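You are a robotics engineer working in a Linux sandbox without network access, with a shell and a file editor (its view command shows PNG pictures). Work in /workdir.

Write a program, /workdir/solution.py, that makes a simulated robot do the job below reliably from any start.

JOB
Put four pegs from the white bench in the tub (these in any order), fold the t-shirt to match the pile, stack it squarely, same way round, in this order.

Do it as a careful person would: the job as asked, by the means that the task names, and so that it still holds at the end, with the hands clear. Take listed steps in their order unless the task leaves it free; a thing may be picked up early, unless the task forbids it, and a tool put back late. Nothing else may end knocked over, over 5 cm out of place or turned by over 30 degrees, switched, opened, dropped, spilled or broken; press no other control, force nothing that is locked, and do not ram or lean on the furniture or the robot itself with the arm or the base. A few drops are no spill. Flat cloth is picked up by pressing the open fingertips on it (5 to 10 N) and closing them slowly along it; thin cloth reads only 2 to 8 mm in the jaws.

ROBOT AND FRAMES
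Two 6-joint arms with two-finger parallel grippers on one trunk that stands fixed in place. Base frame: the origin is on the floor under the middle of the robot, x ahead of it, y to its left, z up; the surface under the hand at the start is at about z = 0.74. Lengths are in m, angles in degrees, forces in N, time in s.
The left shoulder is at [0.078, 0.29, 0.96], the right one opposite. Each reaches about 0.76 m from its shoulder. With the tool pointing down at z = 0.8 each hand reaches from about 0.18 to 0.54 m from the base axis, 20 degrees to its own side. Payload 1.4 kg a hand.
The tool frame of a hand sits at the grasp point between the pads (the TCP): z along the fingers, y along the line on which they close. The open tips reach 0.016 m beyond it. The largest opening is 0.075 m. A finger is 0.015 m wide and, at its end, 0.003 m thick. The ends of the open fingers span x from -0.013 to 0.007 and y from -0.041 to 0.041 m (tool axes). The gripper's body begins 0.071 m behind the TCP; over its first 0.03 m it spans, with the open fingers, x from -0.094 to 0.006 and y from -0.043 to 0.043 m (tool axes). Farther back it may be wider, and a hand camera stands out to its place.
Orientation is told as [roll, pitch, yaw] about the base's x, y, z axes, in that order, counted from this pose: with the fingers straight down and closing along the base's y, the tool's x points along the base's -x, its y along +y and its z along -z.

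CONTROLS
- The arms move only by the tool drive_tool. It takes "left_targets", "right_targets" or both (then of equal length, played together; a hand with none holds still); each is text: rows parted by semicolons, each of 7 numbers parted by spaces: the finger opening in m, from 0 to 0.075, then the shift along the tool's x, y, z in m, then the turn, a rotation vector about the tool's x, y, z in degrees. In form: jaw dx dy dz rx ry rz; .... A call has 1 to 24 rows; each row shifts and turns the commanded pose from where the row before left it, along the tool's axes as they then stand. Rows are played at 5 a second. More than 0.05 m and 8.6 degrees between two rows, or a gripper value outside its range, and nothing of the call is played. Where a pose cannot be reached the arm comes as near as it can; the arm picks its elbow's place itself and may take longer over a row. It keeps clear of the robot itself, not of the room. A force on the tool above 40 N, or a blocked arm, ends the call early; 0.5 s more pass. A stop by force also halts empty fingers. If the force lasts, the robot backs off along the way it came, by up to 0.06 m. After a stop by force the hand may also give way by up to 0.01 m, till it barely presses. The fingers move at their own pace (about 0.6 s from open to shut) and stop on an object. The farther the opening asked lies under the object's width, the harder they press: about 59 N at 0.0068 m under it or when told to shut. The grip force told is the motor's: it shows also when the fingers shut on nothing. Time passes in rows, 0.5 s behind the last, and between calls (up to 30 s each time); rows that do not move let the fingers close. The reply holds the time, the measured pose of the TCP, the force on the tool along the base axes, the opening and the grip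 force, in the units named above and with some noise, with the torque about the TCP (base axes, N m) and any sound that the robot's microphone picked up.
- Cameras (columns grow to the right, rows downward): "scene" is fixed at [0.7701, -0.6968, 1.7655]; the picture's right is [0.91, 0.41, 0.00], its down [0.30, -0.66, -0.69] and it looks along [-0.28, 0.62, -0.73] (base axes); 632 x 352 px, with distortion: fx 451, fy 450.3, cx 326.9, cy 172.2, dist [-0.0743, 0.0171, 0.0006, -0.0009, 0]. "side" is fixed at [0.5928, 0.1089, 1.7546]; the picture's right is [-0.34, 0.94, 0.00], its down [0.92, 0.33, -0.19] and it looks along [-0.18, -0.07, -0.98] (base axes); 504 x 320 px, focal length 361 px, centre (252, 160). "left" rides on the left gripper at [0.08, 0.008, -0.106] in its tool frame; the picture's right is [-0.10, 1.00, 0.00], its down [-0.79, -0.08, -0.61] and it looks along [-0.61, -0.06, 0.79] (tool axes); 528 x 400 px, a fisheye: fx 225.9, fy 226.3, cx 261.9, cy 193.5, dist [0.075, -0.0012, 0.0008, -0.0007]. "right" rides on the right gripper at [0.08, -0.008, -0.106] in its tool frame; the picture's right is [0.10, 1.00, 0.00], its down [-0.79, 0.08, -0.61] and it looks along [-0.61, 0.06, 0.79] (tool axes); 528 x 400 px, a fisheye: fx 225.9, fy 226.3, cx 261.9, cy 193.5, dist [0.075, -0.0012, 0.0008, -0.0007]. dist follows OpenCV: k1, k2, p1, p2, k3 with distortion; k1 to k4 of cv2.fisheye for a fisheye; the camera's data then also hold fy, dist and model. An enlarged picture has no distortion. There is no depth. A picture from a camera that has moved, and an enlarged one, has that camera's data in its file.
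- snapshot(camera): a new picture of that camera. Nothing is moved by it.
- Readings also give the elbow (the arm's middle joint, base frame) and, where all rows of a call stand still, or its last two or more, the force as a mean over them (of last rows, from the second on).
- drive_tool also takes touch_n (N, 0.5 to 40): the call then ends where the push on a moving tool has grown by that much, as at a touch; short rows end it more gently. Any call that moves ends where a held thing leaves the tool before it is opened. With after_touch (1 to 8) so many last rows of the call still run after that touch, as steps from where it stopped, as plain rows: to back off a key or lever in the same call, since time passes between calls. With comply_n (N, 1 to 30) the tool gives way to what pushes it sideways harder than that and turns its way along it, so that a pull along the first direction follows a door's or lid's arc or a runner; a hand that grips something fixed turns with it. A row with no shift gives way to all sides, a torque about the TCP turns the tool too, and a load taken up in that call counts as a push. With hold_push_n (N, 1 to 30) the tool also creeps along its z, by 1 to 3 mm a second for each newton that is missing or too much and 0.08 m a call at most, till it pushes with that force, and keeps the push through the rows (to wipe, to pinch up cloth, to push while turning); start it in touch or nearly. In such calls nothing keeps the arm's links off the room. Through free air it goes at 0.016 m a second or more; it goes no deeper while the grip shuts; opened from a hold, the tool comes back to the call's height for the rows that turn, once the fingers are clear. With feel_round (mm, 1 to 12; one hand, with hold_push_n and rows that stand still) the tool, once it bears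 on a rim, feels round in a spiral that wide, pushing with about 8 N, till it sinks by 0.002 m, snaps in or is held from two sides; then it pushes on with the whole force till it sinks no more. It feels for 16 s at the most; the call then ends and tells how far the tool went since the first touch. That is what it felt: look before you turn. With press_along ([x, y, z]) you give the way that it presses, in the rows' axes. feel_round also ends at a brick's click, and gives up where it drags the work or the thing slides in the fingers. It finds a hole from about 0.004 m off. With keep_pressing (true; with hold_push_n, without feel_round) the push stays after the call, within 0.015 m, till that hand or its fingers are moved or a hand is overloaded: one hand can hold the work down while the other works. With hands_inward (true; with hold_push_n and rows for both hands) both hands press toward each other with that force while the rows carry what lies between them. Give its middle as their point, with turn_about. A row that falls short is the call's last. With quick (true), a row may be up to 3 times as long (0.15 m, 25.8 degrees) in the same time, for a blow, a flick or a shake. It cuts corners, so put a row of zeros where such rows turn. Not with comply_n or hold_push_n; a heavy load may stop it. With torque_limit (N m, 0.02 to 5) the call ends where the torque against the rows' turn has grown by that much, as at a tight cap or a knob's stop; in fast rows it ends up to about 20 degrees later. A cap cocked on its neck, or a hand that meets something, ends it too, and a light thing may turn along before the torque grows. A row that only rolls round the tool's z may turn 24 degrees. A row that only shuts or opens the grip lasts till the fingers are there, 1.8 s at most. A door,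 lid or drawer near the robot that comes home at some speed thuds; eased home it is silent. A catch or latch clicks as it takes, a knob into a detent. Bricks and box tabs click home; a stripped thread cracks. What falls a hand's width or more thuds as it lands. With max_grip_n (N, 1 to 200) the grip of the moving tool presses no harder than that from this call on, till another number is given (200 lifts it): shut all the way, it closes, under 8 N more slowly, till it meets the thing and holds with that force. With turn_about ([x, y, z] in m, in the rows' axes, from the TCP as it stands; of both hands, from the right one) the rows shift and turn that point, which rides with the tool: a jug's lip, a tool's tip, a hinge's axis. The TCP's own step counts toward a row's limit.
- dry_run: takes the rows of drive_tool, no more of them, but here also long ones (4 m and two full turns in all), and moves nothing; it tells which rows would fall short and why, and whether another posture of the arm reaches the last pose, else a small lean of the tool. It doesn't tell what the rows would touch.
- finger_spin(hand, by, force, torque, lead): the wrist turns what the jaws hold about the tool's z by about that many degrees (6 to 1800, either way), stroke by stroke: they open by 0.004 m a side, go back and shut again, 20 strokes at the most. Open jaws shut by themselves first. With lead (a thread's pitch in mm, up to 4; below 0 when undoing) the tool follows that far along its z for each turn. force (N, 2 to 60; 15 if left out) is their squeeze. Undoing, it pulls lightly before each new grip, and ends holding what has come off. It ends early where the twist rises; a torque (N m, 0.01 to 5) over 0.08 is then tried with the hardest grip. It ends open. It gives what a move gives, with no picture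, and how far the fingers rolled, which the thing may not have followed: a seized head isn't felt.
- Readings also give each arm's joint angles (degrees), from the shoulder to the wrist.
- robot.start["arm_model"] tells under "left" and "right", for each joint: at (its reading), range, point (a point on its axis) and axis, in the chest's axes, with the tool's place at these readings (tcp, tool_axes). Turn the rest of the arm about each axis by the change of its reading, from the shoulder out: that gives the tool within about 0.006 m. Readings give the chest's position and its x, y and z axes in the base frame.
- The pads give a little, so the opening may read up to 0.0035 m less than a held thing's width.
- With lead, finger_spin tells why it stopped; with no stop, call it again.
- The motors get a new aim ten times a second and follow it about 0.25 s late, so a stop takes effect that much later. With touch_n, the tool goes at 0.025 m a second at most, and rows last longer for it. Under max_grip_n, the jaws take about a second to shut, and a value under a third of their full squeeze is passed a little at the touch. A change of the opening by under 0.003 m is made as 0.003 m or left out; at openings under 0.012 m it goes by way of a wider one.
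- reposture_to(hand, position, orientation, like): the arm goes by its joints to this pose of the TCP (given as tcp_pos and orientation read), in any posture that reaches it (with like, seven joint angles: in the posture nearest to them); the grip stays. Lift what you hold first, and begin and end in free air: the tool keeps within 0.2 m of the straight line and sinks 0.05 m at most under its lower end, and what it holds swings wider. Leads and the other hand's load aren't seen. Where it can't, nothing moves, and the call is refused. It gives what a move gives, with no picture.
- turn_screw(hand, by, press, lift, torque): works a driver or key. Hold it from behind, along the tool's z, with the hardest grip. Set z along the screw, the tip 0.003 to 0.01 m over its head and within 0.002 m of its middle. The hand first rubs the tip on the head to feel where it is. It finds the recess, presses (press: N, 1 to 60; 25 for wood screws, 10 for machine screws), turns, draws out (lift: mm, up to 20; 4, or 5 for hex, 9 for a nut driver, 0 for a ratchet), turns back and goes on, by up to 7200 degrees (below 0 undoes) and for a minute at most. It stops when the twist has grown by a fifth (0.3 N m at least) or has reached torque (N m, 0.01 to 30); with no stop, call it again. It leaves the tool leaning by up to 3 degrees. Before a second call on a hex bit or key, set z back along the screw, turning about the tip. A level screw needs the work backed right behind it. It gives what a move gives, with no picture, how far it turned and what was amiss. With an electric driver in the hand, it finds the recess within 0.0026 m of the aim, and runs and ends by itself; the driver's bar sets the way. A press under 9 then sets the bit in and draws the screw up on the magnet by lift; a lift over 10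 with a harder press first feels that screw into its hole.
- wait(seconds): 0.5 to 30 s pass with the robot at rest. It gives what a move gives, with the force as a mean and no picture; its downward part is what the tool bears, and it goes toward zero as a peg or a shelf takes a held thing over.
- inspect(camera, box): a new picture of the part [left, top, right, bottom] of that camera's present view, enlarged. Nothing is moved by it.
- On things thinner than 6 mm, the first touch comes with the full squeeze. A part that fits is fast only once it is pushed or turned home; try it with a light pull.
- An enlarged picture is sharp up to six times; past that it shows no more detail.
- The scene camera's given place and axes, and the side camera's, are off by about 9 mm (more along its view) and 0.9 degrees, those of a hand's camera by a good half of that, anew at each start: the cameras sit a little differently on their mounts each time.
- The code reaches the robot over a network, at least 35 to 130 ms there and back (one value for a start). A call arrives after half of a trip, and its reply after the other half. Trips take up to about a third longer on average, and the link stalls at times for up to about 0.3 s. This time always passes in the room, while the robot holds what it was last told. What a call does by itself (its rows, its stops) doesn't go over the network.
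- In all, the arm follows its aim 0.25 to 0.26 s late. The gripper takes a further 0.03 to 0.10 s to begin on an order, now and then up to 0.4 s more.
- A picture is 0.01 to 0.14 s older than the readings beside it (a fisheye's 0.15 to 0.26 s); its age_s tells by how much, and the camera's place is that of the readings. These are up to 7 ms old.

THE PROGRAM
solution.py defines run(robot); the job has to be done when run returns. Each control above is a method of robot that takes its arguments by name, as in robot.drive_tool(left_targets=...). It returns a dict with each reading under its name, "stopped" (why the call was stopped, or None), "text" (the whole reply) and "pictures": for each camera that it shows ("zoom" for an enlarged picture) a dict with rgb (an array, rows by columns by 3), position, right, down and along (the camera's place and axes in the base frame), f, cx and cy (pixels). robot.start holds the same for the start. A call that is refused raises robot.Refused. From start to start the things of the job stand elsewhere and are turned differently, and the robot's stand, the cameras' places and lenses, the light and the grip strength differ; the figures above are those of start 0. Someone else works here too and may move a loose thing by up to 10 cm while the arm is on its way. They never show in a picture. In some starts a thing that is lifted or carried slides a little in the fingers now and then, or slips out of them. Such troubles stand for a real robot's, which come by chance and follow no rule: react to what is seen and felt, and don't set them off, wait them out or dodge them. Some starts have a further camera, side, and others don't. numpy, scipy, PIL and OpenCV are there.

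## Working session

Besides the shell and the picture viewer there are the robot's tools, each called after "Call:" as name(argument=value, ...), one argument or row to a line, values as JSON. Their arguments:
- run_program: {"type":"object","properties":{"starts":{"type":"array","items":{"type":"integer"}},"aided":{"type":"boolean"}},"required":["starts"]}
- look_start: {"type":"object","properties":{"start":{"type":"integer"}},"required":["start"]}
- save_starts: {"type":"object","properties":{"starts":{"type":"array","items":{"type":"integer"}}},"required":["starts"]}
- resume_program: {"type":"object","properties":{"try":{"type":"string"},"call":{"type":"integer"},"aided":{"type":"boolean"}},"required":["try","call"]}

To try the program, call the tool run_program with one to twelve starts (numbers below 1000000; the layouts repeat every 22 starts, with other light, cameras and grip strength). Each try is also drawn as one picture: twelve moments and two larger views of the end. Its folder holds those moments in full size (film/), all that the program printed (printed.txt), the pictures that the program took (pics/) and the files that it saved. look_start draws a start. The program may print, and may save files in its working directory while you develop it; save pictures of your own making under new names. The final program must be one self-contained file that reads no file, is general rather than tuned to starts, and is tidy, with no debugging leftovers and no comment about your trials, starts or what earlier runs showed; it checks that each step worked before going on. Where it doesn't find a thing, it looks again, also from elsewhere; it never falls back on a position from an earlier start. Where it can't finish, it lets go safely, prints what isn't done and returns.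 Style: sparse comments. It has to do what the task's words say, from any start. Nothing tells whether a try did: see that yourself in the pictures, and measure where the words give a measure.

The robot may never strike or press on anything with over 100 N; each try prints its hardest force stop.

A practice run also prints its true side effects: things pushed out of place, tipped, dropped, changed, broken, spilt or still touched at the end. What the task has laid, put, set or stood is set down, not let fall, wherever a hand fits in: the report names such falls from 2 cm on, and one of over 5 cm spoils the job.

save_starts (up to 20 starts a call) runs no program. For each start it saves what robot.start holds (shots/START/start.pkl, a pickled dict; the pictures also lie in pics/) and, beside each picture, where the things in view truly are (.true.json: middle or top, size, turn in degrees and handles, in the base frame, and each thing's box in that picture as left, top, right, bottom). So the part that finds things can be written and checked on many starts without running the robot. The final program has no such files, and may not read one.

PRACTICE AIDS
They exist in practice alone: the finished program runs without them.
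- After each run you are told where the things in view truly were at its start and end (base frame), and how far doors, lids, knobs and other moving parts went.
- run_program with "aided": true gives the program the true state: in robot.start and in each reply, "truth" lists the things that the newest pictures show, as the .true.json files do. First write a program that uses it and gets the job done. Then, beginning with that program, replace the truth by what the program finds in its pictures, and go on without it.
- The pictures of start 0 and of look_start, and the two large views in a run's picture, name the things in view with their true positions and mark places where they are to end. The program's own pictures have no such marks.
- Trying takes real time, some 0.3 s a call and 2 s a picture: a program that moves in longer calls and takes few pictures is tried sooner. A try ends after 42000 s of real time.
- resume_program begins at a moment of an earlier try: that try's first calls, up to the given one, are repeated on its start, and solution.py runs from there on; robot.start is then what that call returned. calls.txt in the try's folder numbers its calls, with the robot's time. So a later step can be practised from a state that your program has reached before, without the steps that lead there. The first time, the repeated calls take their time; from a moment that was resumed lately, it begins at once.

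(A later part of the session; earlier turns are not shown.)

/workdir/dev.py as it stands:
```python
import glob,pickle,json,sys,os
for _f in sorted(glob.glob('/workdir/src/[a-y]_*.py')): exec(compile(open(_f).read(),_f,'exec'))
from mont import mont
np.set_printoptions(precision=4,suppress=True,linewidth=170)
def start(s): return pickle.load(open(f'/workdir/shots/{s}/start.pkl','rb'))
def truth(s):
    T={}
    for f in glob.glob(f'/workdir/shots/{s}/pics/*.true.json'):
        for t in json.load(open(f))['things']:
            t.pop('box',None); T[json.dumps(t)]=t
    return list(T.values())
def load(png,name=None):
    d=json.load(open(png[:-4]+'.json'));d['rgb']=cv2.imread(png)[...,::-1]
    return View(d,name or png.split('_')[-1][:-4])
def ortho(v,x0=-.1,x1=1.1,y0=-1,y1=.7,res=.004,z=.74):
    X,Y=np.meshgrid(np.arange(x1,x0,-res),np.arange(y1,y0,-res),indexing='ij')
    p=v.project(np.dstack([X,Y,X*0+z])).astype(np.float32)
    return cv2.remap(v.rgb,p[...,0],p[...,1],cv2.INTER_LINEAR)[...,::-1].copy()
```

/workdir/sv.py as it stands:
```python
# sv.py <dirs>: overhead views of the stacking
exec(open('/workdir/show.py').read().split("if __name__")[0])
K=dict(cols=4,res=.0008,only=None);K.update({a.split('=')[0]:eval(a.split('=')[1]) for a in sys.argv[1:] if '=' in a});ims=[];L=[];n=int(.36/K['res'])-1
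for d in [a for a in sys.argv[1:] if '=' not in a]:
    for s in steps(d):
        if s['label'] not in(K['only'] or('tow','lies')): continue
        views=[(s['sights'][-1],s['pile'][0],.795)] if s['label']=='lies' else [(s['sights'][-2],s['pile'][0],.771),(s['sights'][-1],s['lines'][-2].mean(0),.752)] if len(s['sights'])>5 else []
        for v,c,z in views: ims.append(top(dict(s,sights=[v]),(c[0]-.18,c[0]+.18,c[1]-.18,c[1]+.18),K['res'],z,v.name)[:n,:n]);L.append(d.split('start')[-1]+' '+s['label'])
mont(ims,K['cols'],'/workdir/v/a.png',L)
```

```bash
cd /workdir; cat src/g_shape.py src/h_hold.py
```

```text
# ---------------------------------------------------------------- the shirt's shape

# Means and spreads: the bends at hem corner, armpit, sleeve tip and neck, two bows and four distances.
SIDE_TRAITS = np.array([[80, -65, 80, 38, 0.005, 0.015, 0.46, 0.12, 0.237, 0.237],
                        [10, 22, 8, 16, 0.009, 0.008, 0.04, 0.02, 0.013, 0.014]])
INSET = 0.024

Pinch = namedtuple("Pinch", "point outward")
Box = namedtuple("Box", "frame half excess fill")
# Which way round the outline it runs, the hem from its corner on, and the shoulder from the neck to the sleeve's tip.
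Side = namedtuple("Side", "sense hem shoulder")


def bow(line):
    """How far a line strays from straight."""
    return abs(Frame(line[0], heading(line[-1] - line[0])).local(line)[:, 1]).max()


def point_on(line, distance):
    return np.array([np.interp(distance, 0.01 * np.arange(len(line)), column) for column in line.T])


class Shape:
    """The cloth as seen from above."""

    def __init__(self, grid, mask):
        self.cells, self.area = grid.xy[mask], mask.sum() * grid.step ** 2
        self.outline = grid.outline(mask)
        self.points = self.outline.points
        bend = ndimage.gaussian_filter1d(self.bend(3), 0.7, mode="wrap")
        self.corners = np.flatnonzero((bend == ndimage.maximum_filter1d(bend, 7, mode="wrap")) & (bend > 24))

    def bend(self, reach):
        """How sharply the outline turns at each point, over so many centimetres either way."""
        points = self.points
        return wrap(heading(np.roll(points, -reach, 0) - points) - heading(points - np.roll(points, reach, 0)))

    def pinch(self, corner, inset):
        outward = heading(corner - self.cells[norm(self.cells - corner) < 0.06].mean(0))
        return Pinch(corner - inset * way(outward), outward)

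    def edge_on(self, frame):
        """Where the cloth ends, straight ahead of a frame."""
        along, across = frame.local(self.cells).T
        return frame.world([along[abs(across) < 0.006].max(initial=0), 0])

    def corner_near(self, place):
        corners = self.points[self.corners]
        return corners[np.argmin(norm(corners - place))]

    def edges(self):
        """Pairs of corners, each with how promising it is: far apart, sharp, and with the cloth to one side."""
        bend = self.bend(5)
        for i, j in itertools.combinations(self.corners, 2):
            pair = self.points[[i, j]]
            split = (Frame(pair[0], heading(pair[1] - pair[0])).local(self.cells[::9])[:, 1] > 0).mean()
            crossing = min(split, 1 - split) * np.clip((self.area - 0.04) / 0.03, 0, 1)
            yield min(norm(pair[0] - pair[1]), 0.38) + np.minimum(bend[[i, j]], 95).sum() / 500 - 0.6 * crossing, pair

    def sides(self):
        """Wherever the outline runs from a hem corner by a side seam, a sleeve and a shoulder to the neck."""
        bends, count = np.array([self.bend(3), self.bend(6)]), len(self.points)
        for corner, sense in itertools.product(self.corners if count > 110 else (), (-1, 1)):
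            order = (corner + sense * np.arange(count)) % count
            run, (sharp, wide) = self.points[order], bends[:, order]
            armpit = 17 + wide[17:32].argmin()
            tip = armpit + 6 + wide[armpit + 6:armpit + 19].argmax()
            steps = tip + np.arange(19, 28)
            neck = steps[np.argmax(sharp[steps] - sharp[steps + 4] / 2 - 4 * abs(steps - tip - 24))]
            traits = [*wide[[0, armpit, tip]], sharp[neck], bow(run[1:armpit - 3]), bow(run[tip:neck]),
                      *norm(run[[0, armpit, tip, armpit]] - run[[neck, tip, neck, neck]])]
            if norm((traits - SIDE_TRAITS[0]) / SIDE_TRAITS[1]) < 3.7:
                yield Side(sense, np.roll(run[::-1], 1, 0)[:15], run[neck:tip - 1:-1])

    def hems(self):
        """Straight edges as long as the hem, with straight sides leaving square from both ends."""
        bend, count = self.bend(9), len(self.points)
        for i, j in itertools.permutations(self.corners, 2):
            run = self.points[(i + np.arange(-11, (j - i) % count + 12)) % count]
            flaws = [(norm(run[11] - run[-12]) - 0.345) / 0.04, bow(run[11:-11]) / 0.025, *(bend[[i, j]] - 87) / 22,
                     bow(run[:11]) / 0.015, bow(run[-11:]) / 0.015]
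            if np.abs(flaws).max() < 1:
                yield self.points[[i, j]]

    def sleeves(self):
        """Wherever a cuff and a shoulder meet in a sleeve's tip: how flawed it is, that tip and the shoulders' far end."""
        bend, count = self.bend(5), len(self.points)
        for tip, sense in itertools.product(self.corners if count > 95 else (), (-1, 1)):
            order = (tip + sense * np.arange(count)) % count
            run, bends = self.points[order], bend[order]
            cuff = bends[-14:-7].argmax() - 14
            flaws = [(bends[0] - 84) / 20, (norm(run[cuff] - run[0]) - 0.098) / 0.028, bow(run[1:15]) / 0.011,
                     min(bends[cuff] - 55, 0) / 40, max(bends[cuff - 10:cuff].min() + 40, 0) / 32]
            others = [k for k in range(32, min(62, count // 2)) if order[k] in self.corners]
            if np.abs(flaws).max() < 1 and others:
                yield norm(flaws), run[[0, max(others, key=lambda k: norm(run[k] - run[0]) - 0.004 * k)]]

    def shoulders_away(self):
        """Whether the cloth is as long as the shirt, and as broad at its far end as the shoulders."""
        x, y = self.cells.T
        return self.area > 0.105 and np.ptp(x) > 0.35 and np.ptp(y[abs(x.max() - 0.06 - x) < 0.006]) > 0.205


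def squared(shape, yaw):
    """The rectangle that the cloth's four sides mostly keep to, headed about this way."""
    best = None
    for trial in yaw + np.arange(-40, 40.1, 1):
        local = Frame((0, 0), trial).local(shape.points)
        sides = np.round((heading(shape.outline.normals) - trial) / 90).astype(int) % 4
        depth = (local * way(90 * sides)).sum(1)
        lines = np.array([np.median(np.r_[depth[sides == k], (local @ way(90 * k)).max()]) for k in range(4)])
        misfit = np.minimum(abs(depth - lines[sides]), 0.02).mean()
        if best is None or misfit < best[0]:
            best = misfit, Frame(Frame((0, 0), trial).world((lines[:2] - lines[2:]) / 2), trial), (lines[:2] + lines[2:]) / 2
    _, frame, half = best
    inside = (abs(frame.local(shape.cells)) < half).all(1).mean()
    return Box(frame, half, (abs(frame.local(shape.points)) - half).max(), shape.area * inside / (4 * half.prod()))
# ---------------------------------------------------------------- holding cloth

ARM_LENGTH = 0.732
PINCH_JAW = 0.042
PINCH_DEPTH = 0.002
PINCH_PRESS = 5.0
ONE_LAYER = 0.001
TWO_LAYERS = 0.002


class Miss(Failure):
    """A step failed before it had changed anything."""


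def swivel(places):
    """How far the line between two hands is turned from straight across."""
    return wrap(heading(places[0] - places[1]) - 90) if len(places) > 1 else 0.0


def abreast(xy, z, span, turned=0.0):
    """Places for the two hands on either side of a point."""
    return at(np.asarray(xy) + np.outer([0.5, -0.5], span * way(90 + turned)), np.asarray(z, float))


def outstretched(body, y, z):
    """The farthest places ahead at which the two hands can hold cloth."""
    bases, (offset, height) = np.array([body.arm[h].base for h in HANDS]), body.arm["left"].shoulder
    radius = offset + np.sqrt(ARM_LENGTH ** 2 - (z - height) ** 2)
    return at(np.c_[bases[:, 0] + np.sqrt(radius ** 2 - (y - bases[:, 1]) ** 2), y], z)


def arc(first, last, height, count=6):
    """A course over a bow of this height."""
    angles = np.linspace(0, np.pi, count + 1)[1:]
    return [first + (last - first) * (1 - np.cos(a)) / 2 + np.outer(height, UP) * np.sin(a) for a in angles]


def leaving(course, wipe=0.0):
    """Adds the way off the cloth; a level stroke first wipes the pinched edge flat."""
    step = at(wipe, 0.004) if np.any(wipe) else UP * 0.05
    return [*course, course[-1] + step, course[-1] + step + UP * 0.08]


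class Hold:
    """A pinch on the cloth by one hand or both. Each step of a course has a place for each hand's fingertips."""

    def __init__(self, body, pinches, course, hands=HANDS, turns=0.0, firm=LEVEL, guide=LOOSE, floor=BENCH, jaw=PINCH_JAW):
        points, outward = (np.array(column, float) for column in zip(*pinches))
        self.body, self.hands, self.jaw, self.twist, self.plan = body, hands, jaw, outward - 90 - swivel(points), None
        ahead = [(places, turned, guide, SUPPLE) for places, turned in zip(course, np.broadcast_to(turns, len(course)))]
        for first, flips in ((-1, (0, 180)), (0, (0,))):
            closing = way(self.twist + 90 + swivel(points))
            spots = points + closing * jaw / 2 * np.clip(1.5 * (closing * way(outward)).sum(1, keepdims=True), -1, 1)
            steps = [(at(spots, floor + 0.11), 0, LOOSE, SUPPLE), (at(spots, floor + 0.026), 0, LOOSE, STIFF),
                     (at(spots, floor - PINCH_DEPTH), 0, firm, RIGID), (at(points, floor - PINCH_DEPTH), 0, LOOSE, RIGID)]
            plan = self.through(steps + ahead[first:], jaw, flips)
            if not plan:
                return
            self.twist = np.array([yaw_of(plan.poses[h][2]) for h in hands]) - swivel(points)
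        self.approach, self.plan = (Plan(plan.cost, {h: plan.poses[h][part] for h in hands}) for part in np.s_[:4, 4:])

    def through(self, steps, jaw, flips=(0,)):
        return self.body.plan({h: [Station(places[i], self.twist[i] + swivel(places) + turned, firm, tie)
                                   for places, turned, firm, tie in steps] for i, h in enumerate(self.hands)}, jaw, flips)

    def onward(self, course):
        """A plan for a further course, from where the hands are."""
        present = np.array([yaw_of(self.body.row[h]) for h in self.hands]) - swivel(self.tips())
        self.twist = present + np.clip(wrap(self.twist - present), -25, 25)
        plan = self.through([(places, 0, LOOSE, SUPPLE) for places in course], 0.03)
        if not plan:
            raise Failure("the hands cannot carry the cloth there")
        return plan

    def tips(self):
        return np.array([self.body.tip(h) for h in self.hands])

    def gripping(self, least=ONE_LAYER):
        return (np.array([self.body.width(h) for h in self.hands]) > least).all()

    def pinch(self, least=ONE_LAYER):
        """Presses the inner finger on the cloth, and sweeps the edge up against it with the outer one."""
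        body, plan = self.body, self.approach
        move = Move(body).begin(plan, self.jaw).take(plan, 1, speed=0.25).take(plan, 2, speed=0.07)
        done = move.pause(1).press(self.hands, V.get("press", PINCH_PRESS) + body.urge, 2).take(plan, 3, speed=0.028, jaw=0).attempt()
        log("pinched", self.tips().tolist(), [body.width(h) for h in self.hands], [body.force(h)[2] for h in self.hands])  #DEV
        held("pinch")  #DEV
        if not self.gripping():
            body.urge = min(body.urge + 1.5, 4.5)
        if not (done and self.gripping(least)):
            raise Miss("the fingers did not get hold of the cloth")

    def lift(self):
        return Move(self.body).press(self.hands, 0)

    def release(self, move, plan):
        """Ends a movement by opening the fingers and leaving by the last two stations of its plan."""
        move.pause(1).grip(self.hands, 0.028, 2).pause(1).take(plan, -2, speed=0.14).take(plan, -1, speed=0.3).park().play()


def easiest(holds):
    holds = [hold for hold in holds if hold.plan]
    log("easiest", [hold.plan.cost for hold in holds])  #DEV
    if not holds:
        raise Failure("the hands cannot reach the cloth there")
    return min(holds, key=lambda hold: hold.plan.cost)
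```

```bash
cd /workdir; cat src/e_bench.py src/f_pegs.py
```

```text
# ---------------------------------------------------------------- what lies on the bench

PEG_HALF = np.array([0.039, 0.009])
TUB_HALF = np.array([0.065, 0.055])
TUB_RIM = BENCH + 0.05
PILE_HALF = np.array([0.118, 0.105])
PILE_TOP = BENCH + 0.041
PRINT_PLACE = -0.04


def distance_to(points, frame, half):
    return norm(np.maximum(abs(frame.local(points)) - half, 0))


class Bench:
    """Where the pegs, the tub, the pile and the shirt were seen last."""

    def __init__(self, body):
        self.body = body
        self.eyes = Eyes(body)
        self.grid = Grid((0.08, -0.86), (0.9, 0.68), 0.003)
        self.edge = Frame((0.16, 0), 0)
        self.sights, self.pegs = [], []
        self.tub = self.pile = self.shirt = None
        self.pile_fit, self.pile_covered = 0.0, False

    def survey(self):
        """Parks the arms and looks at the whole bench with every camera."""
        self.body.park()
        self.sights = self.eyes.overview()
        self.find_things()

    def get_bearings(self):
        """The first survey, with a round of closer looks that calibrates the cameras and the arms."""
        self.survey()
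        marks = at([thing.origin for thing in self.find_pegs() + [self.tub] if thing] or [(0.5, 0)], BENCH)
        closer = []
        for hand in HANDS:
            for joints in self.eyes.viewpoints(hand, marks, 6):
                Move(self.body).swing({hand: joints, OTHER[hand]: PARK}).pause(4).play()
                closer.append(self.eyes.look(hand))
        self.survey()
        self.eyes.calibrate(self.sights + closer)
        log("bias", [self.body.arm[h].bias for h in HANDS])  #DEV
        self.find_edge()
        self.pile = None
        self.find_things()
        if self.pile_fit < 0.75 or not self.tub or self.shirt is None:
            self.pile = None
            self.search()

    def look_closer(self, hand, xy, yaw=None, height=0.27):
        """A picture by one hand from above a place, or from as near to it as the arm gets."""
        arm = self.body.arm[hand]
        xy = arm.base + unit(xy - arm.base) * np.clip(0.6 * norm(xy - arm.base) + 0.11, 0.28, 0.55)
        plan = self.body.plan({hand: [Station(at(xy, BENCH + height), arm.bearing(xy) if yaw is None else yaw, SUPPLE)]})
        if not plan:
            raise Failure("the hand cannot get there to look")
        Move(self.body).begin(plan, 0.02).pause(3).play()
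        return self.eyes.look(hand)

    def look_down(self, hand, point):
        """A picture by one hand from as straight above a point as the arm allows."""
        Move(self.body).swing({hand: self.eyes.lookout(hand, point), OTHER[hand]: PARK}, {hand: 0.015}).pause(7).play()
        return self.eyes.look(hand)

    def search(self):
        """Looks over the bench from other places too."""
        self.body.park()
        self.sights = self.eyes.overview()
        for hand in HANDS:
            for x, y in ((0.3, 0.05), (0.6, 0.1), (0.55, 0.36), (0.32, 0.36)):
                with contextlib.suppress(Failure):
                    self.sights.append(self.look_closer(hand, np.array([x, y if hand == "left" else -1.5 * y])))
        self.find_things()

    def near(self, y):
        """The x at which the bench begins."""
        return (self.edge.axes[0] @ self.edge.origin - self.edge.axes[0, 1] * np.asarray(y)) / self.edge.axes[0, 0]

    def find_edge(self):
        floor, white = (footprint(self.sights, colour, self.grid, [BENCH]) > 0.5 for colour in ("floor", "white"))
        points = self.grid.xy[1:-4][floor[:-5] & ~floor[1:-4] & morph(white, cv2.MORPH_OPEN, 5)[5:]]
        points = points[(points[:, 1] > -0.65) & (points[:, 1] < 0.4) & (points[:, 0] < 0.6)]
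        best = 50
        for yaw in np.arange(-60, 60.1, 1):
            depth = np.sort(points @ way(yaw))
            support = np.searchsorted(depth, depth + 0.01) - np.arange(len(depth))
            if len(depth) and support.max() > best:
                best, self.edge = support.max(), Frame(way(yaw) * (depth[support.argmax()] + 0.007), yaw)
        log("edge", self.edge.origin, self.edge.yaw, best)  #DEV

    def find_things(self):
        grid, room = self.grid, self.body.room
        if not self.pile_covered:
            self.find_pile()
        self.shirt = self.find_shirt(self.sights)
        self.tub = self.tub and self.find_tub(Grid(self.tub.origin - 0.12, self.tub.origin + 0.12, 0.003)) or self.find_tub(grid)
        for name in ("tub", "pile", "shirt"):
            room.boxes.pop(name, None)
        if self.tub:
            room.boxes["tub"] = self.tub, TUB_HALF, BENCH, TUB_RIM
            room.wall = max(room.wall, self.tub.origin[1] + 0.075)
        if self.pile:
            room.boxes["pile"] = self.pile, PILE_HALF, BENCH, PILE_TOP + 0.02 * self.pile_covered
        log("seen", [(n, f.origin, round(f.yaw)) for n, f in [("tub", self.tub), ("pile", self.pile)] if f], self.pile_fit)  #DEV

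    def find_shirt(self, sights):
        cloth = morph(footprint(sights, "garment", self.grid, [BENCH + 0.009]) > 0.55, cv2.MORPH_OPEN, 1)
        loose = cloth & ~self.grid.within(self.pile, PILE_HALF + 0.025) if self.pile else cloth
        for blob in self.grid.blobs(loose, 0.008):
            hull = filled(blob, convex=True)
            printed = hull & (footprint(sights, "print", self.grid, [BENCH + 0.012]) > 0.5)
            if self.tub:
                printed &= ~self.grid.within(self.tub, TUB_HALF + 0.03)
            return filled(blob | hull & morph(morph(printed, cv2.MORPH_OPEN, 1), cv2.MORPH_DILATE, 19))
        return None

    def find_pegs(self):
        grid = self.grid
        red = morph(footprint(self.sights, "peg", grid, [BENCH + 0.009]) > 0.4, cv2.MORPH_CLOSE, 1)
        red &= self.edge.local(grid.xy)[..., 0] > -0.03
        if self.tub:
            red &= ~grid.within(self.tub, TUB_HALF - 0.004)
        self.pegs = [self.peg_in(blob) for blob in grid.blobs(red, 0.0005)]
        self.body.room.wall = max([self.body.room.wall] + [peg.origin[1] + 0.075 for peg in self.pegs])
        log("pegs", [(f.origin, round(f.yaw)) for f in self.pegs])  #DEV
        return self.pegs

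    def peg_in(self, blob):
        box, (length, width) = box_of(self.grid.xy[blob])
        if length < 0.1 and width < 0.033:
            return box
        return matches(self.grid.outline(blob), outline_of(corners_of(PEG_HALF)), 3)[0].frame

    def find_tub(self, grid):
        yellow = footprint(self.sights, "tub", grid, [TUB_RIM - 0.025, TUB_RIM]) > 0.55
        for blob in grid.blobs(morph(yellow & (self.edge.local(grid.xy)[..., 0] > -0.03), cv2.MORPH_CLOSE, 3), 0.005):
            box, size = box_of(grid.xy[blob])
            if abs(size - 2 * TUB_HALF).max() < 0.025 and blob.sum() == blob[1:-1, 1:-1].sum():
                return box
        return None

    def fit_pile(self, guess):
        """Moves the pattern of a folded shirt (cloth, print, bare bench around) to where the pictures suit it best."""
        grid = Grid(guess.origin - 0.25, guess.origin + 0.25, 0.005)
        cloth = 2 * footprint(self.sights, "cloth", grid, [PILE_TOP - 0.012], 0.5) - 1
        points = Grid((-0.15, -0.135), (0.151, 0.136), 0.015).xy.reshape(-1, 2)
        beyond, printed = (abs(points) - PILE_HALF).max(1), (abs(points - [PRINT_PLACE, 0]) < [0.058, 0.07]).all(1)
        pattern = np.where(printed, -0.5, np.clip(-beyond / 0.008, -1, 1))
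        nudges, frame = np.array(list(itertools.product((0, -1, 1), repeat=3))), guess
        for size in (0.02, 0.014, 0.01, 0.007, 0.004, 0.002):
            frames = [Frame(frame.origin + size * nudge[:2], frame.yaw + 400 * size * nudge[2]) for nudge in nudges]
            blurred = cv2.GaussianBlur(cloth, (0, 0), 1 + 100 * size)
            frame = frames[np.argmax(grid.sample(blurred, [f.world(points) for f in frames]) @ pattern)]
        return grid.sample(cloth, frame.world(points)) @ pattern / abs(pattern).sum(), frame

    def find_pile(self):
        """Follows the pile from where it was, or finds it by its print; its frame points from the fold to the collar."""
        fits = [self.fit_pile(self.pile)] if self.pile else []
        if all(fit < 0.7 for fit, _ in fits):
            prints = []
            for mark in (mark for sight in self.sights for mark in sight.marks(["print"])):
                if all(norm(mark.frame.origin - other.origin) > 0.05 for other in prints):
                    prints.append(mark.frame)
            guesses = [Frame(f.origin - PRINT_PLACE * way(f.yaw + side), f.yaw + side) for f in prints for side in (90, -90)]
            fits += [self.fit_pile(guess) for guess in guesses
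                     if not self.pile or abs(wrap(guess.yaw - self.pile.yaw)) < 60 and norm(guess.origin - self.pile.origin) < 0.16]
        self.pile_fit, frame = max(fits, key=lambda fit: fit[0], default=(0, None))
        if self.pile_fit > 0.5:
            self.pile = frame

    def is_free(self, points):
        """Whether fingertips can come down on the bench at all of these places."""
        gaps = [distance_to(points, thing, half) - 0.03 for thing, half in ((self.tub, TUB_HALF), (self.pile, PILE_HALF)) if thing]
        return np.min([self.edge.local(points)[:, 0], *gaps]) > 0

    def free_spot(self, wish, radius, pegs, weights=(1, 1)):
        """The clear place within the left arm's easy reach that is nearest to the wish."""
        spots = Grid((0.3, -0.05), (0.56, 0.381), 0.01).xy.reshape(-1, 2)
        gaps = [self.edge.local(spots)[:, 0]] + [distance_to(spots, peg, PEG_HALF) for peg in pegs]
        if self.shirt is not None:
            gaps.append(cKDTree(self.grid.xy[self.shirt][::7]).query(spots)[0])
        if "tub" in self.body.room.boxes:
            gaps.append(distance_to(spots, self.tub, TUB_HALF))
        return spots[np.argmin(norm((spots - wish) * weights) + 50 * np.maximum(radius - np.min(gaps, 0), 0))]

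    def tub_has_moved(self, hand):
        """Whether the hand's camera shows bare bench where the tub was seen."""
        grid = Grid(self.tub.origin - 0.1, self.tub.origin + 0.1, 0.004)
        white, clear, tub = self.eyes.look(hand).map(("white", "clear", "tub"), grid, TUB_RIM - 0.015)
        log("tub moved?", (white * clear * (1 - tub))[grid.within(self.tub, TUB_HALF - 0.008)].mean())  #DEV
        return (white * clear * (1 - tub))[grid.within(self.tub, TUB_HALF - 0.008)].mean() > 0.12
# ---------------------------------------------------------------- pegs and tub

TUB_SIDING = np.array([0.48, 0.38])


def cheapest(plans):
    return min(filter(None, plans), key=lambda plan: plan.cost, default=None)


def priced(plan, extra, limit=np.inf):
    return plan._replace(cost=plan.cost + extra) if plan and plan.cost < limit else None


class Pegs:
    """Puts pegs in the tub, and shifts the tub when it is too far off or in the way."""

    def __init__(self, bench):
        self.bench, self.body = bench, bench.body
        self.stored = self.turns = 0
        self.tub_home = self.tub_yaw = None
        self.doubted = False

    def mind_heap(self):
        if self.bench.shirt is not None:
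            box, size = box_of(self.bench.grid.xy[self.bench.shirt])
            self.body.room.boxes["shirt"] = box, np.maximum(size / 2 - 0.035, 0.01), BENCH, BENCH + 0.065

    def transfer(self, hand, peg, spot=None):
        """The best plan for picking a peg up and setting it down level, in the tub or else on a spot of the bench."""
        out, plans = self.body.arm[hand].bearing, []
        if spot is None:
            (place, height), grips, limit = self.next_berth(), [0], 4
        else:
            place, height = Frame(spot, peg.yaw + out(spot) - out(peg.origin)), BENCH + 0.006
            grips, limit = [0, -0.015, 0.015, -0.027, 0.027], 25
        for grip, flip in itertools.product(grips, (0, 180)):
            here, there = peg.world([grip, 0]), Frame(place.origin, place.yaw + flip).world([grip, 0])
            twist = wrap(place.yaw + flip - peg.yaw - out(there) + out(here))
            yaw = peg.yaw + out(there) - out(here) + twist
            away = np.array([max(TRUNK_HALF[0] + 0.115 - here[0], 0), 0])
            path = [Station(at(here + away, BENCH + 0.1), peg.yaw),
                    Station(at(here + away / 8, BENCH + 0.03), peg.yaw, LOOSE, STIFF),
                    Station(at(here, BENCH + 0.004), peg.yaw, (0.14, 0.02, 0.17), RIGID),
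                    Station(at(there, BENCH + 0.14), yaw, LOOSE, (0, 0.2, 0.2)),
                    Station(at(there, BENCH + 0.07), yaw, LOOSE, RIGID), Station(at(there, height), yaw, SUPPLE, RIGID)]
            if abs(twist) < 125:
                plans.append(priced(self.body.plan({hand: path}, 0.045), 200 * abs(grip), limit))
        return cheapest(plans)

    def next_berth(self):
        """The pegs lie along the tub, two on its floor and the further ones on these."""
        tub, upper = self.bench.tub, self.stored > 1
        return Frame(tub.origin + 0.015 * (-1) ** self.stored * way(wrap(tub.yaw - 20, 180) + 110), tub.yaw), \
            BENCH + (0.027 if upper else 0.014)

    def relay(self):
        """A spot for a peg that cannot go into the tub at one go."""
        return self.bench.free_spot((0.45, 0.12), 0.085, self.bench.pegs)

    def store_one(self):
        bench, arms = self.bench, self.body.arm
        self.mind_heap()
        if norm(bench.tub.origin - arms["left"].base) > 0.545:
            return self.set_tub_aside()
        self.turns += 1
        peg = bench.pegs[self.turns % len(bench.pegs)]
        hands = sorted(HANDS, key=lambda h: abs(norm(peg.origin - arms[h].base) - 0.35))
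        for spot, hand in itertools.product((None, self.relay()), hands):
            if self.transfer(hand, peg, spot):
                return self.move_peg(hand, peg, spot)
        return self.hook(hands[0], peg)

    def sight_peg(self, hand, peg):
        """The peg as the hand above it sees it; a sighting off its known place has to be confirmed."""
        bench, last = self.bench, peg
        for _ in range(3):
            seen = [mark.frame for mark in bench.eyes.look(hand).marks(["peg"])]
            seen = [f for f in seen if norm(f.origin - peg.origin) < 0.12 and norm(f.origin - bench.tub.origin) > 0.06
                    and all(norm(f.origin - other.origin) > 0.02 for other in bench.pegs if other is not peg)]
            log("peg", hand, peg.origin, [f.origin - peg.origin for f in seen])  #DEV
            before, last = last, min(seen, key=lambda f: norm(f.origin - peg.origin), default=peg)
            if norm(last.origin - before.origin) < 0.008:
                break
            self.body.call("wait", seconds=0.5)
        return last

    def move_peg(self, hand, peg, spot):
        body, plan = self.body, self.transfer(hand, peg, spot)
        Move(body).begin(plan, 0.045).pause(4).play(max_grip_n=200)
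        peg = self.sight_peg(hand, peg)
        spot = spot if self.transfer(hand, peg, spot) else self.relay()
        plan = self.transfer(hand, peg, spot)
        if not plan:
            return self.hook(hand, peg)
        Move(body).begin(plan).take(plan, 1, speed=0.17).take(plan, 2, speed=0.05).pause(2).grip([hand], 0, 4).play()
        log("gripped", plan.cost, body.tip(hand), body.width(hand), body.force(hand))  #DEV
        if not 0.008 < body.width(hand) < 0.03:
            raise Failure("the fingers missed the peg")
        Move(body).take(plan, 0).begin(plan, station=3).pause(3).play()
        if spot is None and self.bench.tub_has_moved(hand):
            self.bench.survey()
            if not (self.bench.tub and (plan := self.transfer(hand, peg))):
                raise Failure("the tub has moved out of reach")
            Move(body).begin(plan, station=3).pause(2).play()
        lowered = Move(body).take(plan, 4, speed=0.15).take(plan, 5, speed=0.06).attempt()
        log("lowered", body.tip(hand), body.tip(hand) - tip_of(plan.poses[hand][5]), body.width(hand), body.force(hand))  #DEV
        if not lowered or body.width(hand) < 0.006 or body.pose(hand)[0][2] > plan.poses[hand][5][0][2] + 0.013:
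            Move(body).take(plan, 4, speed=0.12).take(plan, 3).play()
            raise Failure("the peg did not get down to its place")
        Move(body).grip([hand], body.width(hand) + 0.012).pause(2).take(plan, 4, speed=0.12).take(plan, 3).play()
        self.stored += spot is None

    def hook(self, hand, peg):
        """Sets the shut fingertips behind a peg that is too far off or too near the trunk to grip, and draws it away."""
        arm = self.body.arm[hand]
        far_off = norm(peg.origin - arm.base) > 0.45
        out, firm, spins = (arm.bearing(peg.origin), SUPPLE, (-25, 0, 25)) if far_off else (180, LOOSE, (-90, 90))
        along, across = peg.axes * np.where(peg.axes @ way(out) < 0, -1, 1)[:, None]
        pull = -unit(across + 1.5 * way(out))
        steps = ((0.03, 0.07), (0.003, 0.03), (0, 0.001), (0.085, 0.001), (0.075, 0.08))
        for back, beyond in ((0.004, 0.028), (0.014, 0.024), (0.024, 0.022), (0.03, 0.016)):
            spot = peg.origin - back * along + beyond * across
            paths = ([Station(at(spot + far * pull, BENCH + up), out + spin, firm, STIFF) for far, up in steps] for spin in spins)
            plan = cheapest(priced(self.body.plan({hand: path}, 0.004), 0, 45) for path in paths)
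            if plan:
                log("hook", peg.origin, back, plan.cost, plan.poses[hand][2][1][2])  #DEV
                return Move(self.body).begin(plan, 0.004).take(plan, 1, speed=0.12).take(plan, 2, speed=0.04).pause(1) \
                    .take(plan, 3, speed=0.05).pause(1).take(plan, 4).play()
        raise Failure("a peg is out of reach")

    def tub_in_the_way(self):
        return self.bench.tub.world(corners_of(TUB_HALF - 0.008))[:, 1].min() < 0.315

    def set_tub_aside(self):
        self.mind_heap()
        self.body.room.boxes.pop("tub", None)
        spot = self.bench.free_spot(TUB_SIDING, 0.12 if self.bench.pegs else 0.085, self.bench.pegs, (1, 3))
        halfway = self.bench.free_spot((0.5, 0.2), 0.12, self.bench.pegs)
        yaws = [yaw for yaw in range(0, 360, 90) if abs(wrap(yaw - (self.tub_home or self.bench.tub).yaw)) < 92]
        self.move_tub([Frame(spot, yaw) for yaw in yaws if yaw % 180 == 0], [Frame(spot, yaw) for yaw in yaws if yaw % 180],
                      [Frame(halfway, yaw) for yaw in yaws])

    def tub_is_home(self):
        tub, home = self.bench.tub, self.tub_home
        return not home or tub and norm(tub.origin - home.origin) < 0.034 and abs(wrap(tub.yaw - home.yaw, 90)) < 20

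    def return_tub(self):
        home = self.tub_home
        inward, turned = unit(self.body.arm["left"].base - home.origin), wrap(self.tub_yaw - home.yaw)
        self.move_tub([home], [Frame(home.origin + 0.015 * inward, home.yaw + spin) for spin in (0, -10, 10)],
                      *([Frame(home.origin + 0.15 * inward, home.yaw + spin)] for spin in (0, turned / 2)))

    def tub_routes(self, tub, goals):
        """Plans, each with its goal, for carrying the tub by one of its walls."""
        lift = 0.03 if self.bench.pegs else 0.013
        for goal, side, along in itertools.product(goals, range(4), (0, -0.022, 0.022)):
            wall = Frame((0, 0), 90 * side).world([TUB_HALF[side % 2] - 0.003, along])
            spin, yaw = wrap(goal.yaw - tub.yaw), tub.yaw + 90 * side + 90
            path = []
            for share, up in ((0, 0.09), (0, 0.036), (0, 0), (0, lift), (0.5, lift), (1, lift), (1, -0.002), (1, 0.08)):
                frame = Frame(tub.origin + share * (goal.origin - tub.origin), tub.yaw + share * spin)
                path.append(Station(at(frame.world(wall), TUB_RIM - 0.021 + up), yaw + share * spin,
                                    LOOSE if up else (0.4, 0.04, 0.6), RIGID if 1 < len(path) < 7 else STIFF))
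            plan = abs(spin) < 100 and priced(self.body.plan({"left": path}, 0.04), 150 * abs(along) + abs(spin) / 30, 40)
            if plan:
                yield plan, goal

    def move_tub(self, *choices):
        """Carries the tub to a goal of the first choice that the arm can serve."""
        body, tub, hand = self.body, self.bench.tub, "left"
        if self.tub_home:
            tub = Frame(tub.origin, self.tub_yaw + wrap(tub.yaw - self.tub_yaw, 90))
        body.room.boxes.pop("tub", None)
        routes = next(filter(None, (list(self.tub_routes(tub, goals)) for goals in choices)), None)
        body.room.boxes["tub"] = tub, TUB_HALF, BENCH, TUB_RIM
        if not routes:
            raise Failure("the tub cannot be reached")
        plan, goal = min(routes, key=lambda route: route[0].cost)
        log("tub plan", plan.cost, goal.origin, goal.yaw, plan.poses[hand][2][1][:, 2])  #DEV
        Move(body).begin(plan, 0.04).pause(2).play()
        self.doubted = not self.doubted and self.bench.tub_has_moved(hand)
        if self.doubted:
            raise Failure("the tub has moved")
        Move(body).take(plan, 1, speed=0.15).take(plan, 2, speed=0.05).pause(1).grip([hand], 0, 4).pause(2).play(max_grip_n=30)
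        log("tub gripped", body.tip(hand), body.width(hand), body.force(hand))  #DEV
        if body.width(hand) < 0.001:
            raise Failure("the fingers missed the tub's wall")
        self.tub_home, self.tub_yaw = self.tub_home or tub, tub.yaw + wrap(goal.yaw - tub.yaw) / 2
        Move(body).take(plan, 3, speed=0.06).take(plan, 4, 5, speed=0.13).pause(1).take(plan, 6, speed=0.04).pause(1).play()
        self.tub_yaw = goal.yaw
        Move(body).grip([hand], 0.025).pause(2).take(plan, 7, speed=0.12).play(max_grip_n=200)
```

```bash
cd /workdir; cat show.py exp/devlib.py exp/main.py; sed -i "s/s\['lines'\]\[-2\].mean(0)/s['lines'][-1 if s['label']=='packet' else -2].mean(0)/" sv.py; export OPENBLAS_NUM_THREADS=1; python3 sv.py runs/026_* cols=4 "only=('packet',)" res=.001
```

```text
# usage: show.py dir... [res=] [cols=] [only=labels] [cam=]
exec(open('/workdir/dev.py').read())
def log(*a): pass
def steps(d):
    out=[]
    with open(d+'/steps.pkl','rb') as f:
        while True:
            try: s=pickle.load(f)
            except Exception: return out
            S=[]
            for v in s['sights']:
                o=Sight.__new__(Sight);o.__dict__.update(v);h,w=o.rgb.shape[:2];o.masks={'clear':np.unpackbits(v['clear'])[:h*w].reshape(h,w).astype(np.float32)}
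                patch=o.project(at(Grid((0.3,-0.65),(0.8,0.4),0.02).xy,BENCH));patch=o.rgb[tuple(patch[o.inside(patch)].astype(int).T[::-1])];patch=patch if len(patch)>20 else o.rgb[::8,::8].reshape(-1,3)
                o.white=np.median(patch[patch.min(1)>=np.percentile(patch.min(1),80)],0);o.colour=np.moveaxis(o.rgb/np.float32(np.maximum(o.white,1)),-1,0);S.append(o)
            s['sights']=S;out.append(s)
def top(s,box=(.17,.85,-.36,.38),res=.004,z=.75,cam=None,lines=True):
    X,Y=np.meshgrid(np.arange(box[1],box[0],-res),np.arange(box[3],box[2],-res),indexing='ij');im=np.zeros(X.shape+(3,),np.uint8)
    for v in s['sights'][::-1]:
        if cam and v.name!=cam: continue
        p=v.project(np.dstack([X,Y,X*0+z])).astype(np.float32);m=cv2.remap(v.masks['clear'],p,None,1)>(.5 if not cam else -1)
        im[m]=np.clip(cv2.remap(v.rgb,p,None,cv2.INTER_CUBIC)[m]/v.white*235,0,255)[:,::-1]
    px=lambda p:np.int32((np.array([box[1],box[3]])-np.array(p)[:,:2])[:,::-1]/res)
    if lines:
        for l in s['lines']: cv2.polylines(im,[px(l)],len(l)==4 or len(l)>30,(0,255,255) if len(l)==2 else(0,0,255))
        if s.get('pile'): cv2.polylines(im,[px(Frame(*s['pile']).world(corners_of(PILE_HALF)))],True,(255,0,0))
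    return im
if __name__=='__main__':
    K=dict(res=.004,cols=10,only=None,cam=None,box=(.17,.85,-.36,.38),z=.75,lines=True);K.update({a.split('=')[0]:eval(a.split('=')[1]) for a in sys.argv[1:] if '=' in a});ims=[];L=[]
    for d in [a for a in sys.argv[1:] if '=' not in a]:
        for s in steps(d):
            if 'pile' not in s or K['only'] and s['label'] not in K['only']: continue
            b=K['box']
            if s['label']=='push' or s['label']=='end' and s['outline'] is None: b=(b[0],b[1],s['pile'][0][1]-(b[3]-b[2])/2,s['pile'][0][1]+(b[3]-b[2])/2)
            ims.append(top(s,b,K['res'],K['z'],K['cam'],K['lines']));L.append(d.rstrip('/').split('/')[-1].split('start')[-1]+' '+s['label'])
    mont(ims,K['cols'],'/workdir/v/a.png',L)
import time, traceback, pickle
np.set_printoptions(precision=3,suppress=True,linewidth=200)
_T0=time.time(); _S={'t':0,'n':0,'truth':None,'lines':[]}
def _f(x):
    if isinstance(x,(float,np.floating)): return round(float(x),4)
    if isinstance(x,(list,tuple)): return [_f(y) for y in x]
    return x
def log(*a):
    with open('log.txt','a') as f: print('[%d %.0fs %.0f]'%(_S['n'],_S['t'],time.time()-_T0),*map(_f,a),file=f)
class Spy:
    def __init__(s,r):
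        s.r=r; s.start=dict(r.start); s.Refused=r.Refused; _S['truth']=r.start.get('truth'); _S['robot']=s
        _S['model']=s.start.get('arm_model')
    def __getattr__(s,k):
        def f(**kw):
            _S['n']+=1
            o=getattr(s.r,k)(**kw)
            _S['t']=o.get('time_s',_S['t'])
            if 'truth' in o and any(t['name']=='teal t-shirt' for t in o['truth']): _S['truth']=o['truth']
            for l in o['text'].split('\n'):
                if k in('drive_tool','wait','reposture_to') and not l.startswith(('left_','right_','chest','time_s')) and l and 'allow a turn' not in l and 'stops so far' not in l: log('  >',l[:400])
            return o
        return f
_REC=[]
def keep(name,now):
    if len(_REC)<20 and 'BOT' not in globals():
        _REC.append((name,{k:v for k,v in now.items() if k not in('pictures','truth')},now['pictures'][name]))
        if len(_REC)==20: pickle.dump((dict(_REC[0][1],arm_model=_S['model']),_REC),open('rec.pkl','wb'))
def shirt():
    t=[t for t in _S['truth'] or [] if t['name']=='teal t-shirt']; return t[0] if t else None
def _dump(label,sights,**more):
    V=[dict({k:v for k,v in s.__dict__.items() if k not in('masks','colour')},clear=np.packbits(s.masks['clear']>0)) for s in sights]
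    with open('steps.pkl','ab') as f: pickle.dump(dict(label=label,n=_S['n'],t=_S['t'],sights=V,lines=_S['lines'],truth=shirt(),**more),f)
    _S['lines']=[]
def draw(points,label=None,bench=None):
    _S['lines'].append(np.array(points))
    if label:
        _dump(label,bench.sights,pile=bench.pile and(bench.pile.origin,bench.pile.yaw),outline=None if bench.shirt is None else bench.grid.outline(bench.shirt).points)
        t=shirt()
        if t: log('truth',{k:v for k,v in t.items() if k not in('name','centre','corners','box')})
def held(tag):
    if 'BOT' in globals(): log(tag,[BOT.held(h) for h in HANDS])
    if tag!='pinch': _dump(tag,[_S['eyes'].look(c) for c in (['scene'] if tag=='hang' else ['scene','right','left','side'])])
def in_time(job):
    return job.tries[job.shirt.work]<V.get('steps',99) and time.time()-_T0<V.get('limit',9e9)+{'loose':0,'one side':400,'strip':800,'packet':2200}[job.shirt.stage] or 0
def prepare(job):
    B=job.bench;_S['eyes']=B.eyes
    if 'BOT' in globals():
        V.clear();V.update(getattr(BOT,'V',{}))
        if not BOT.pegs: B.survey();B.find_edge();B.eyes.errors={0:0};job.pegs.stored=4
    log('variant',V)
def finish(job,undone):
    if job.bench.pile: draw(job.bench.pile.world(corners_of(PILE_HALF)),'end',job.bench)
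    log('END',undone,job.tries[job.shirt.work],BOT.score() if 'BOT' in globals() else '')
def checkpoint(job):
    B=job.bench
    if B.pile and 'BOT' not in globals(): pickle.dump((_S['model'],B.eyes.errors,[job.body.arm[h].bias for h in HANDS],B.edge.origin,B.edge.yaw,B.pile.origin,B.pile.yaw),open('state.pkl','wb'))
```

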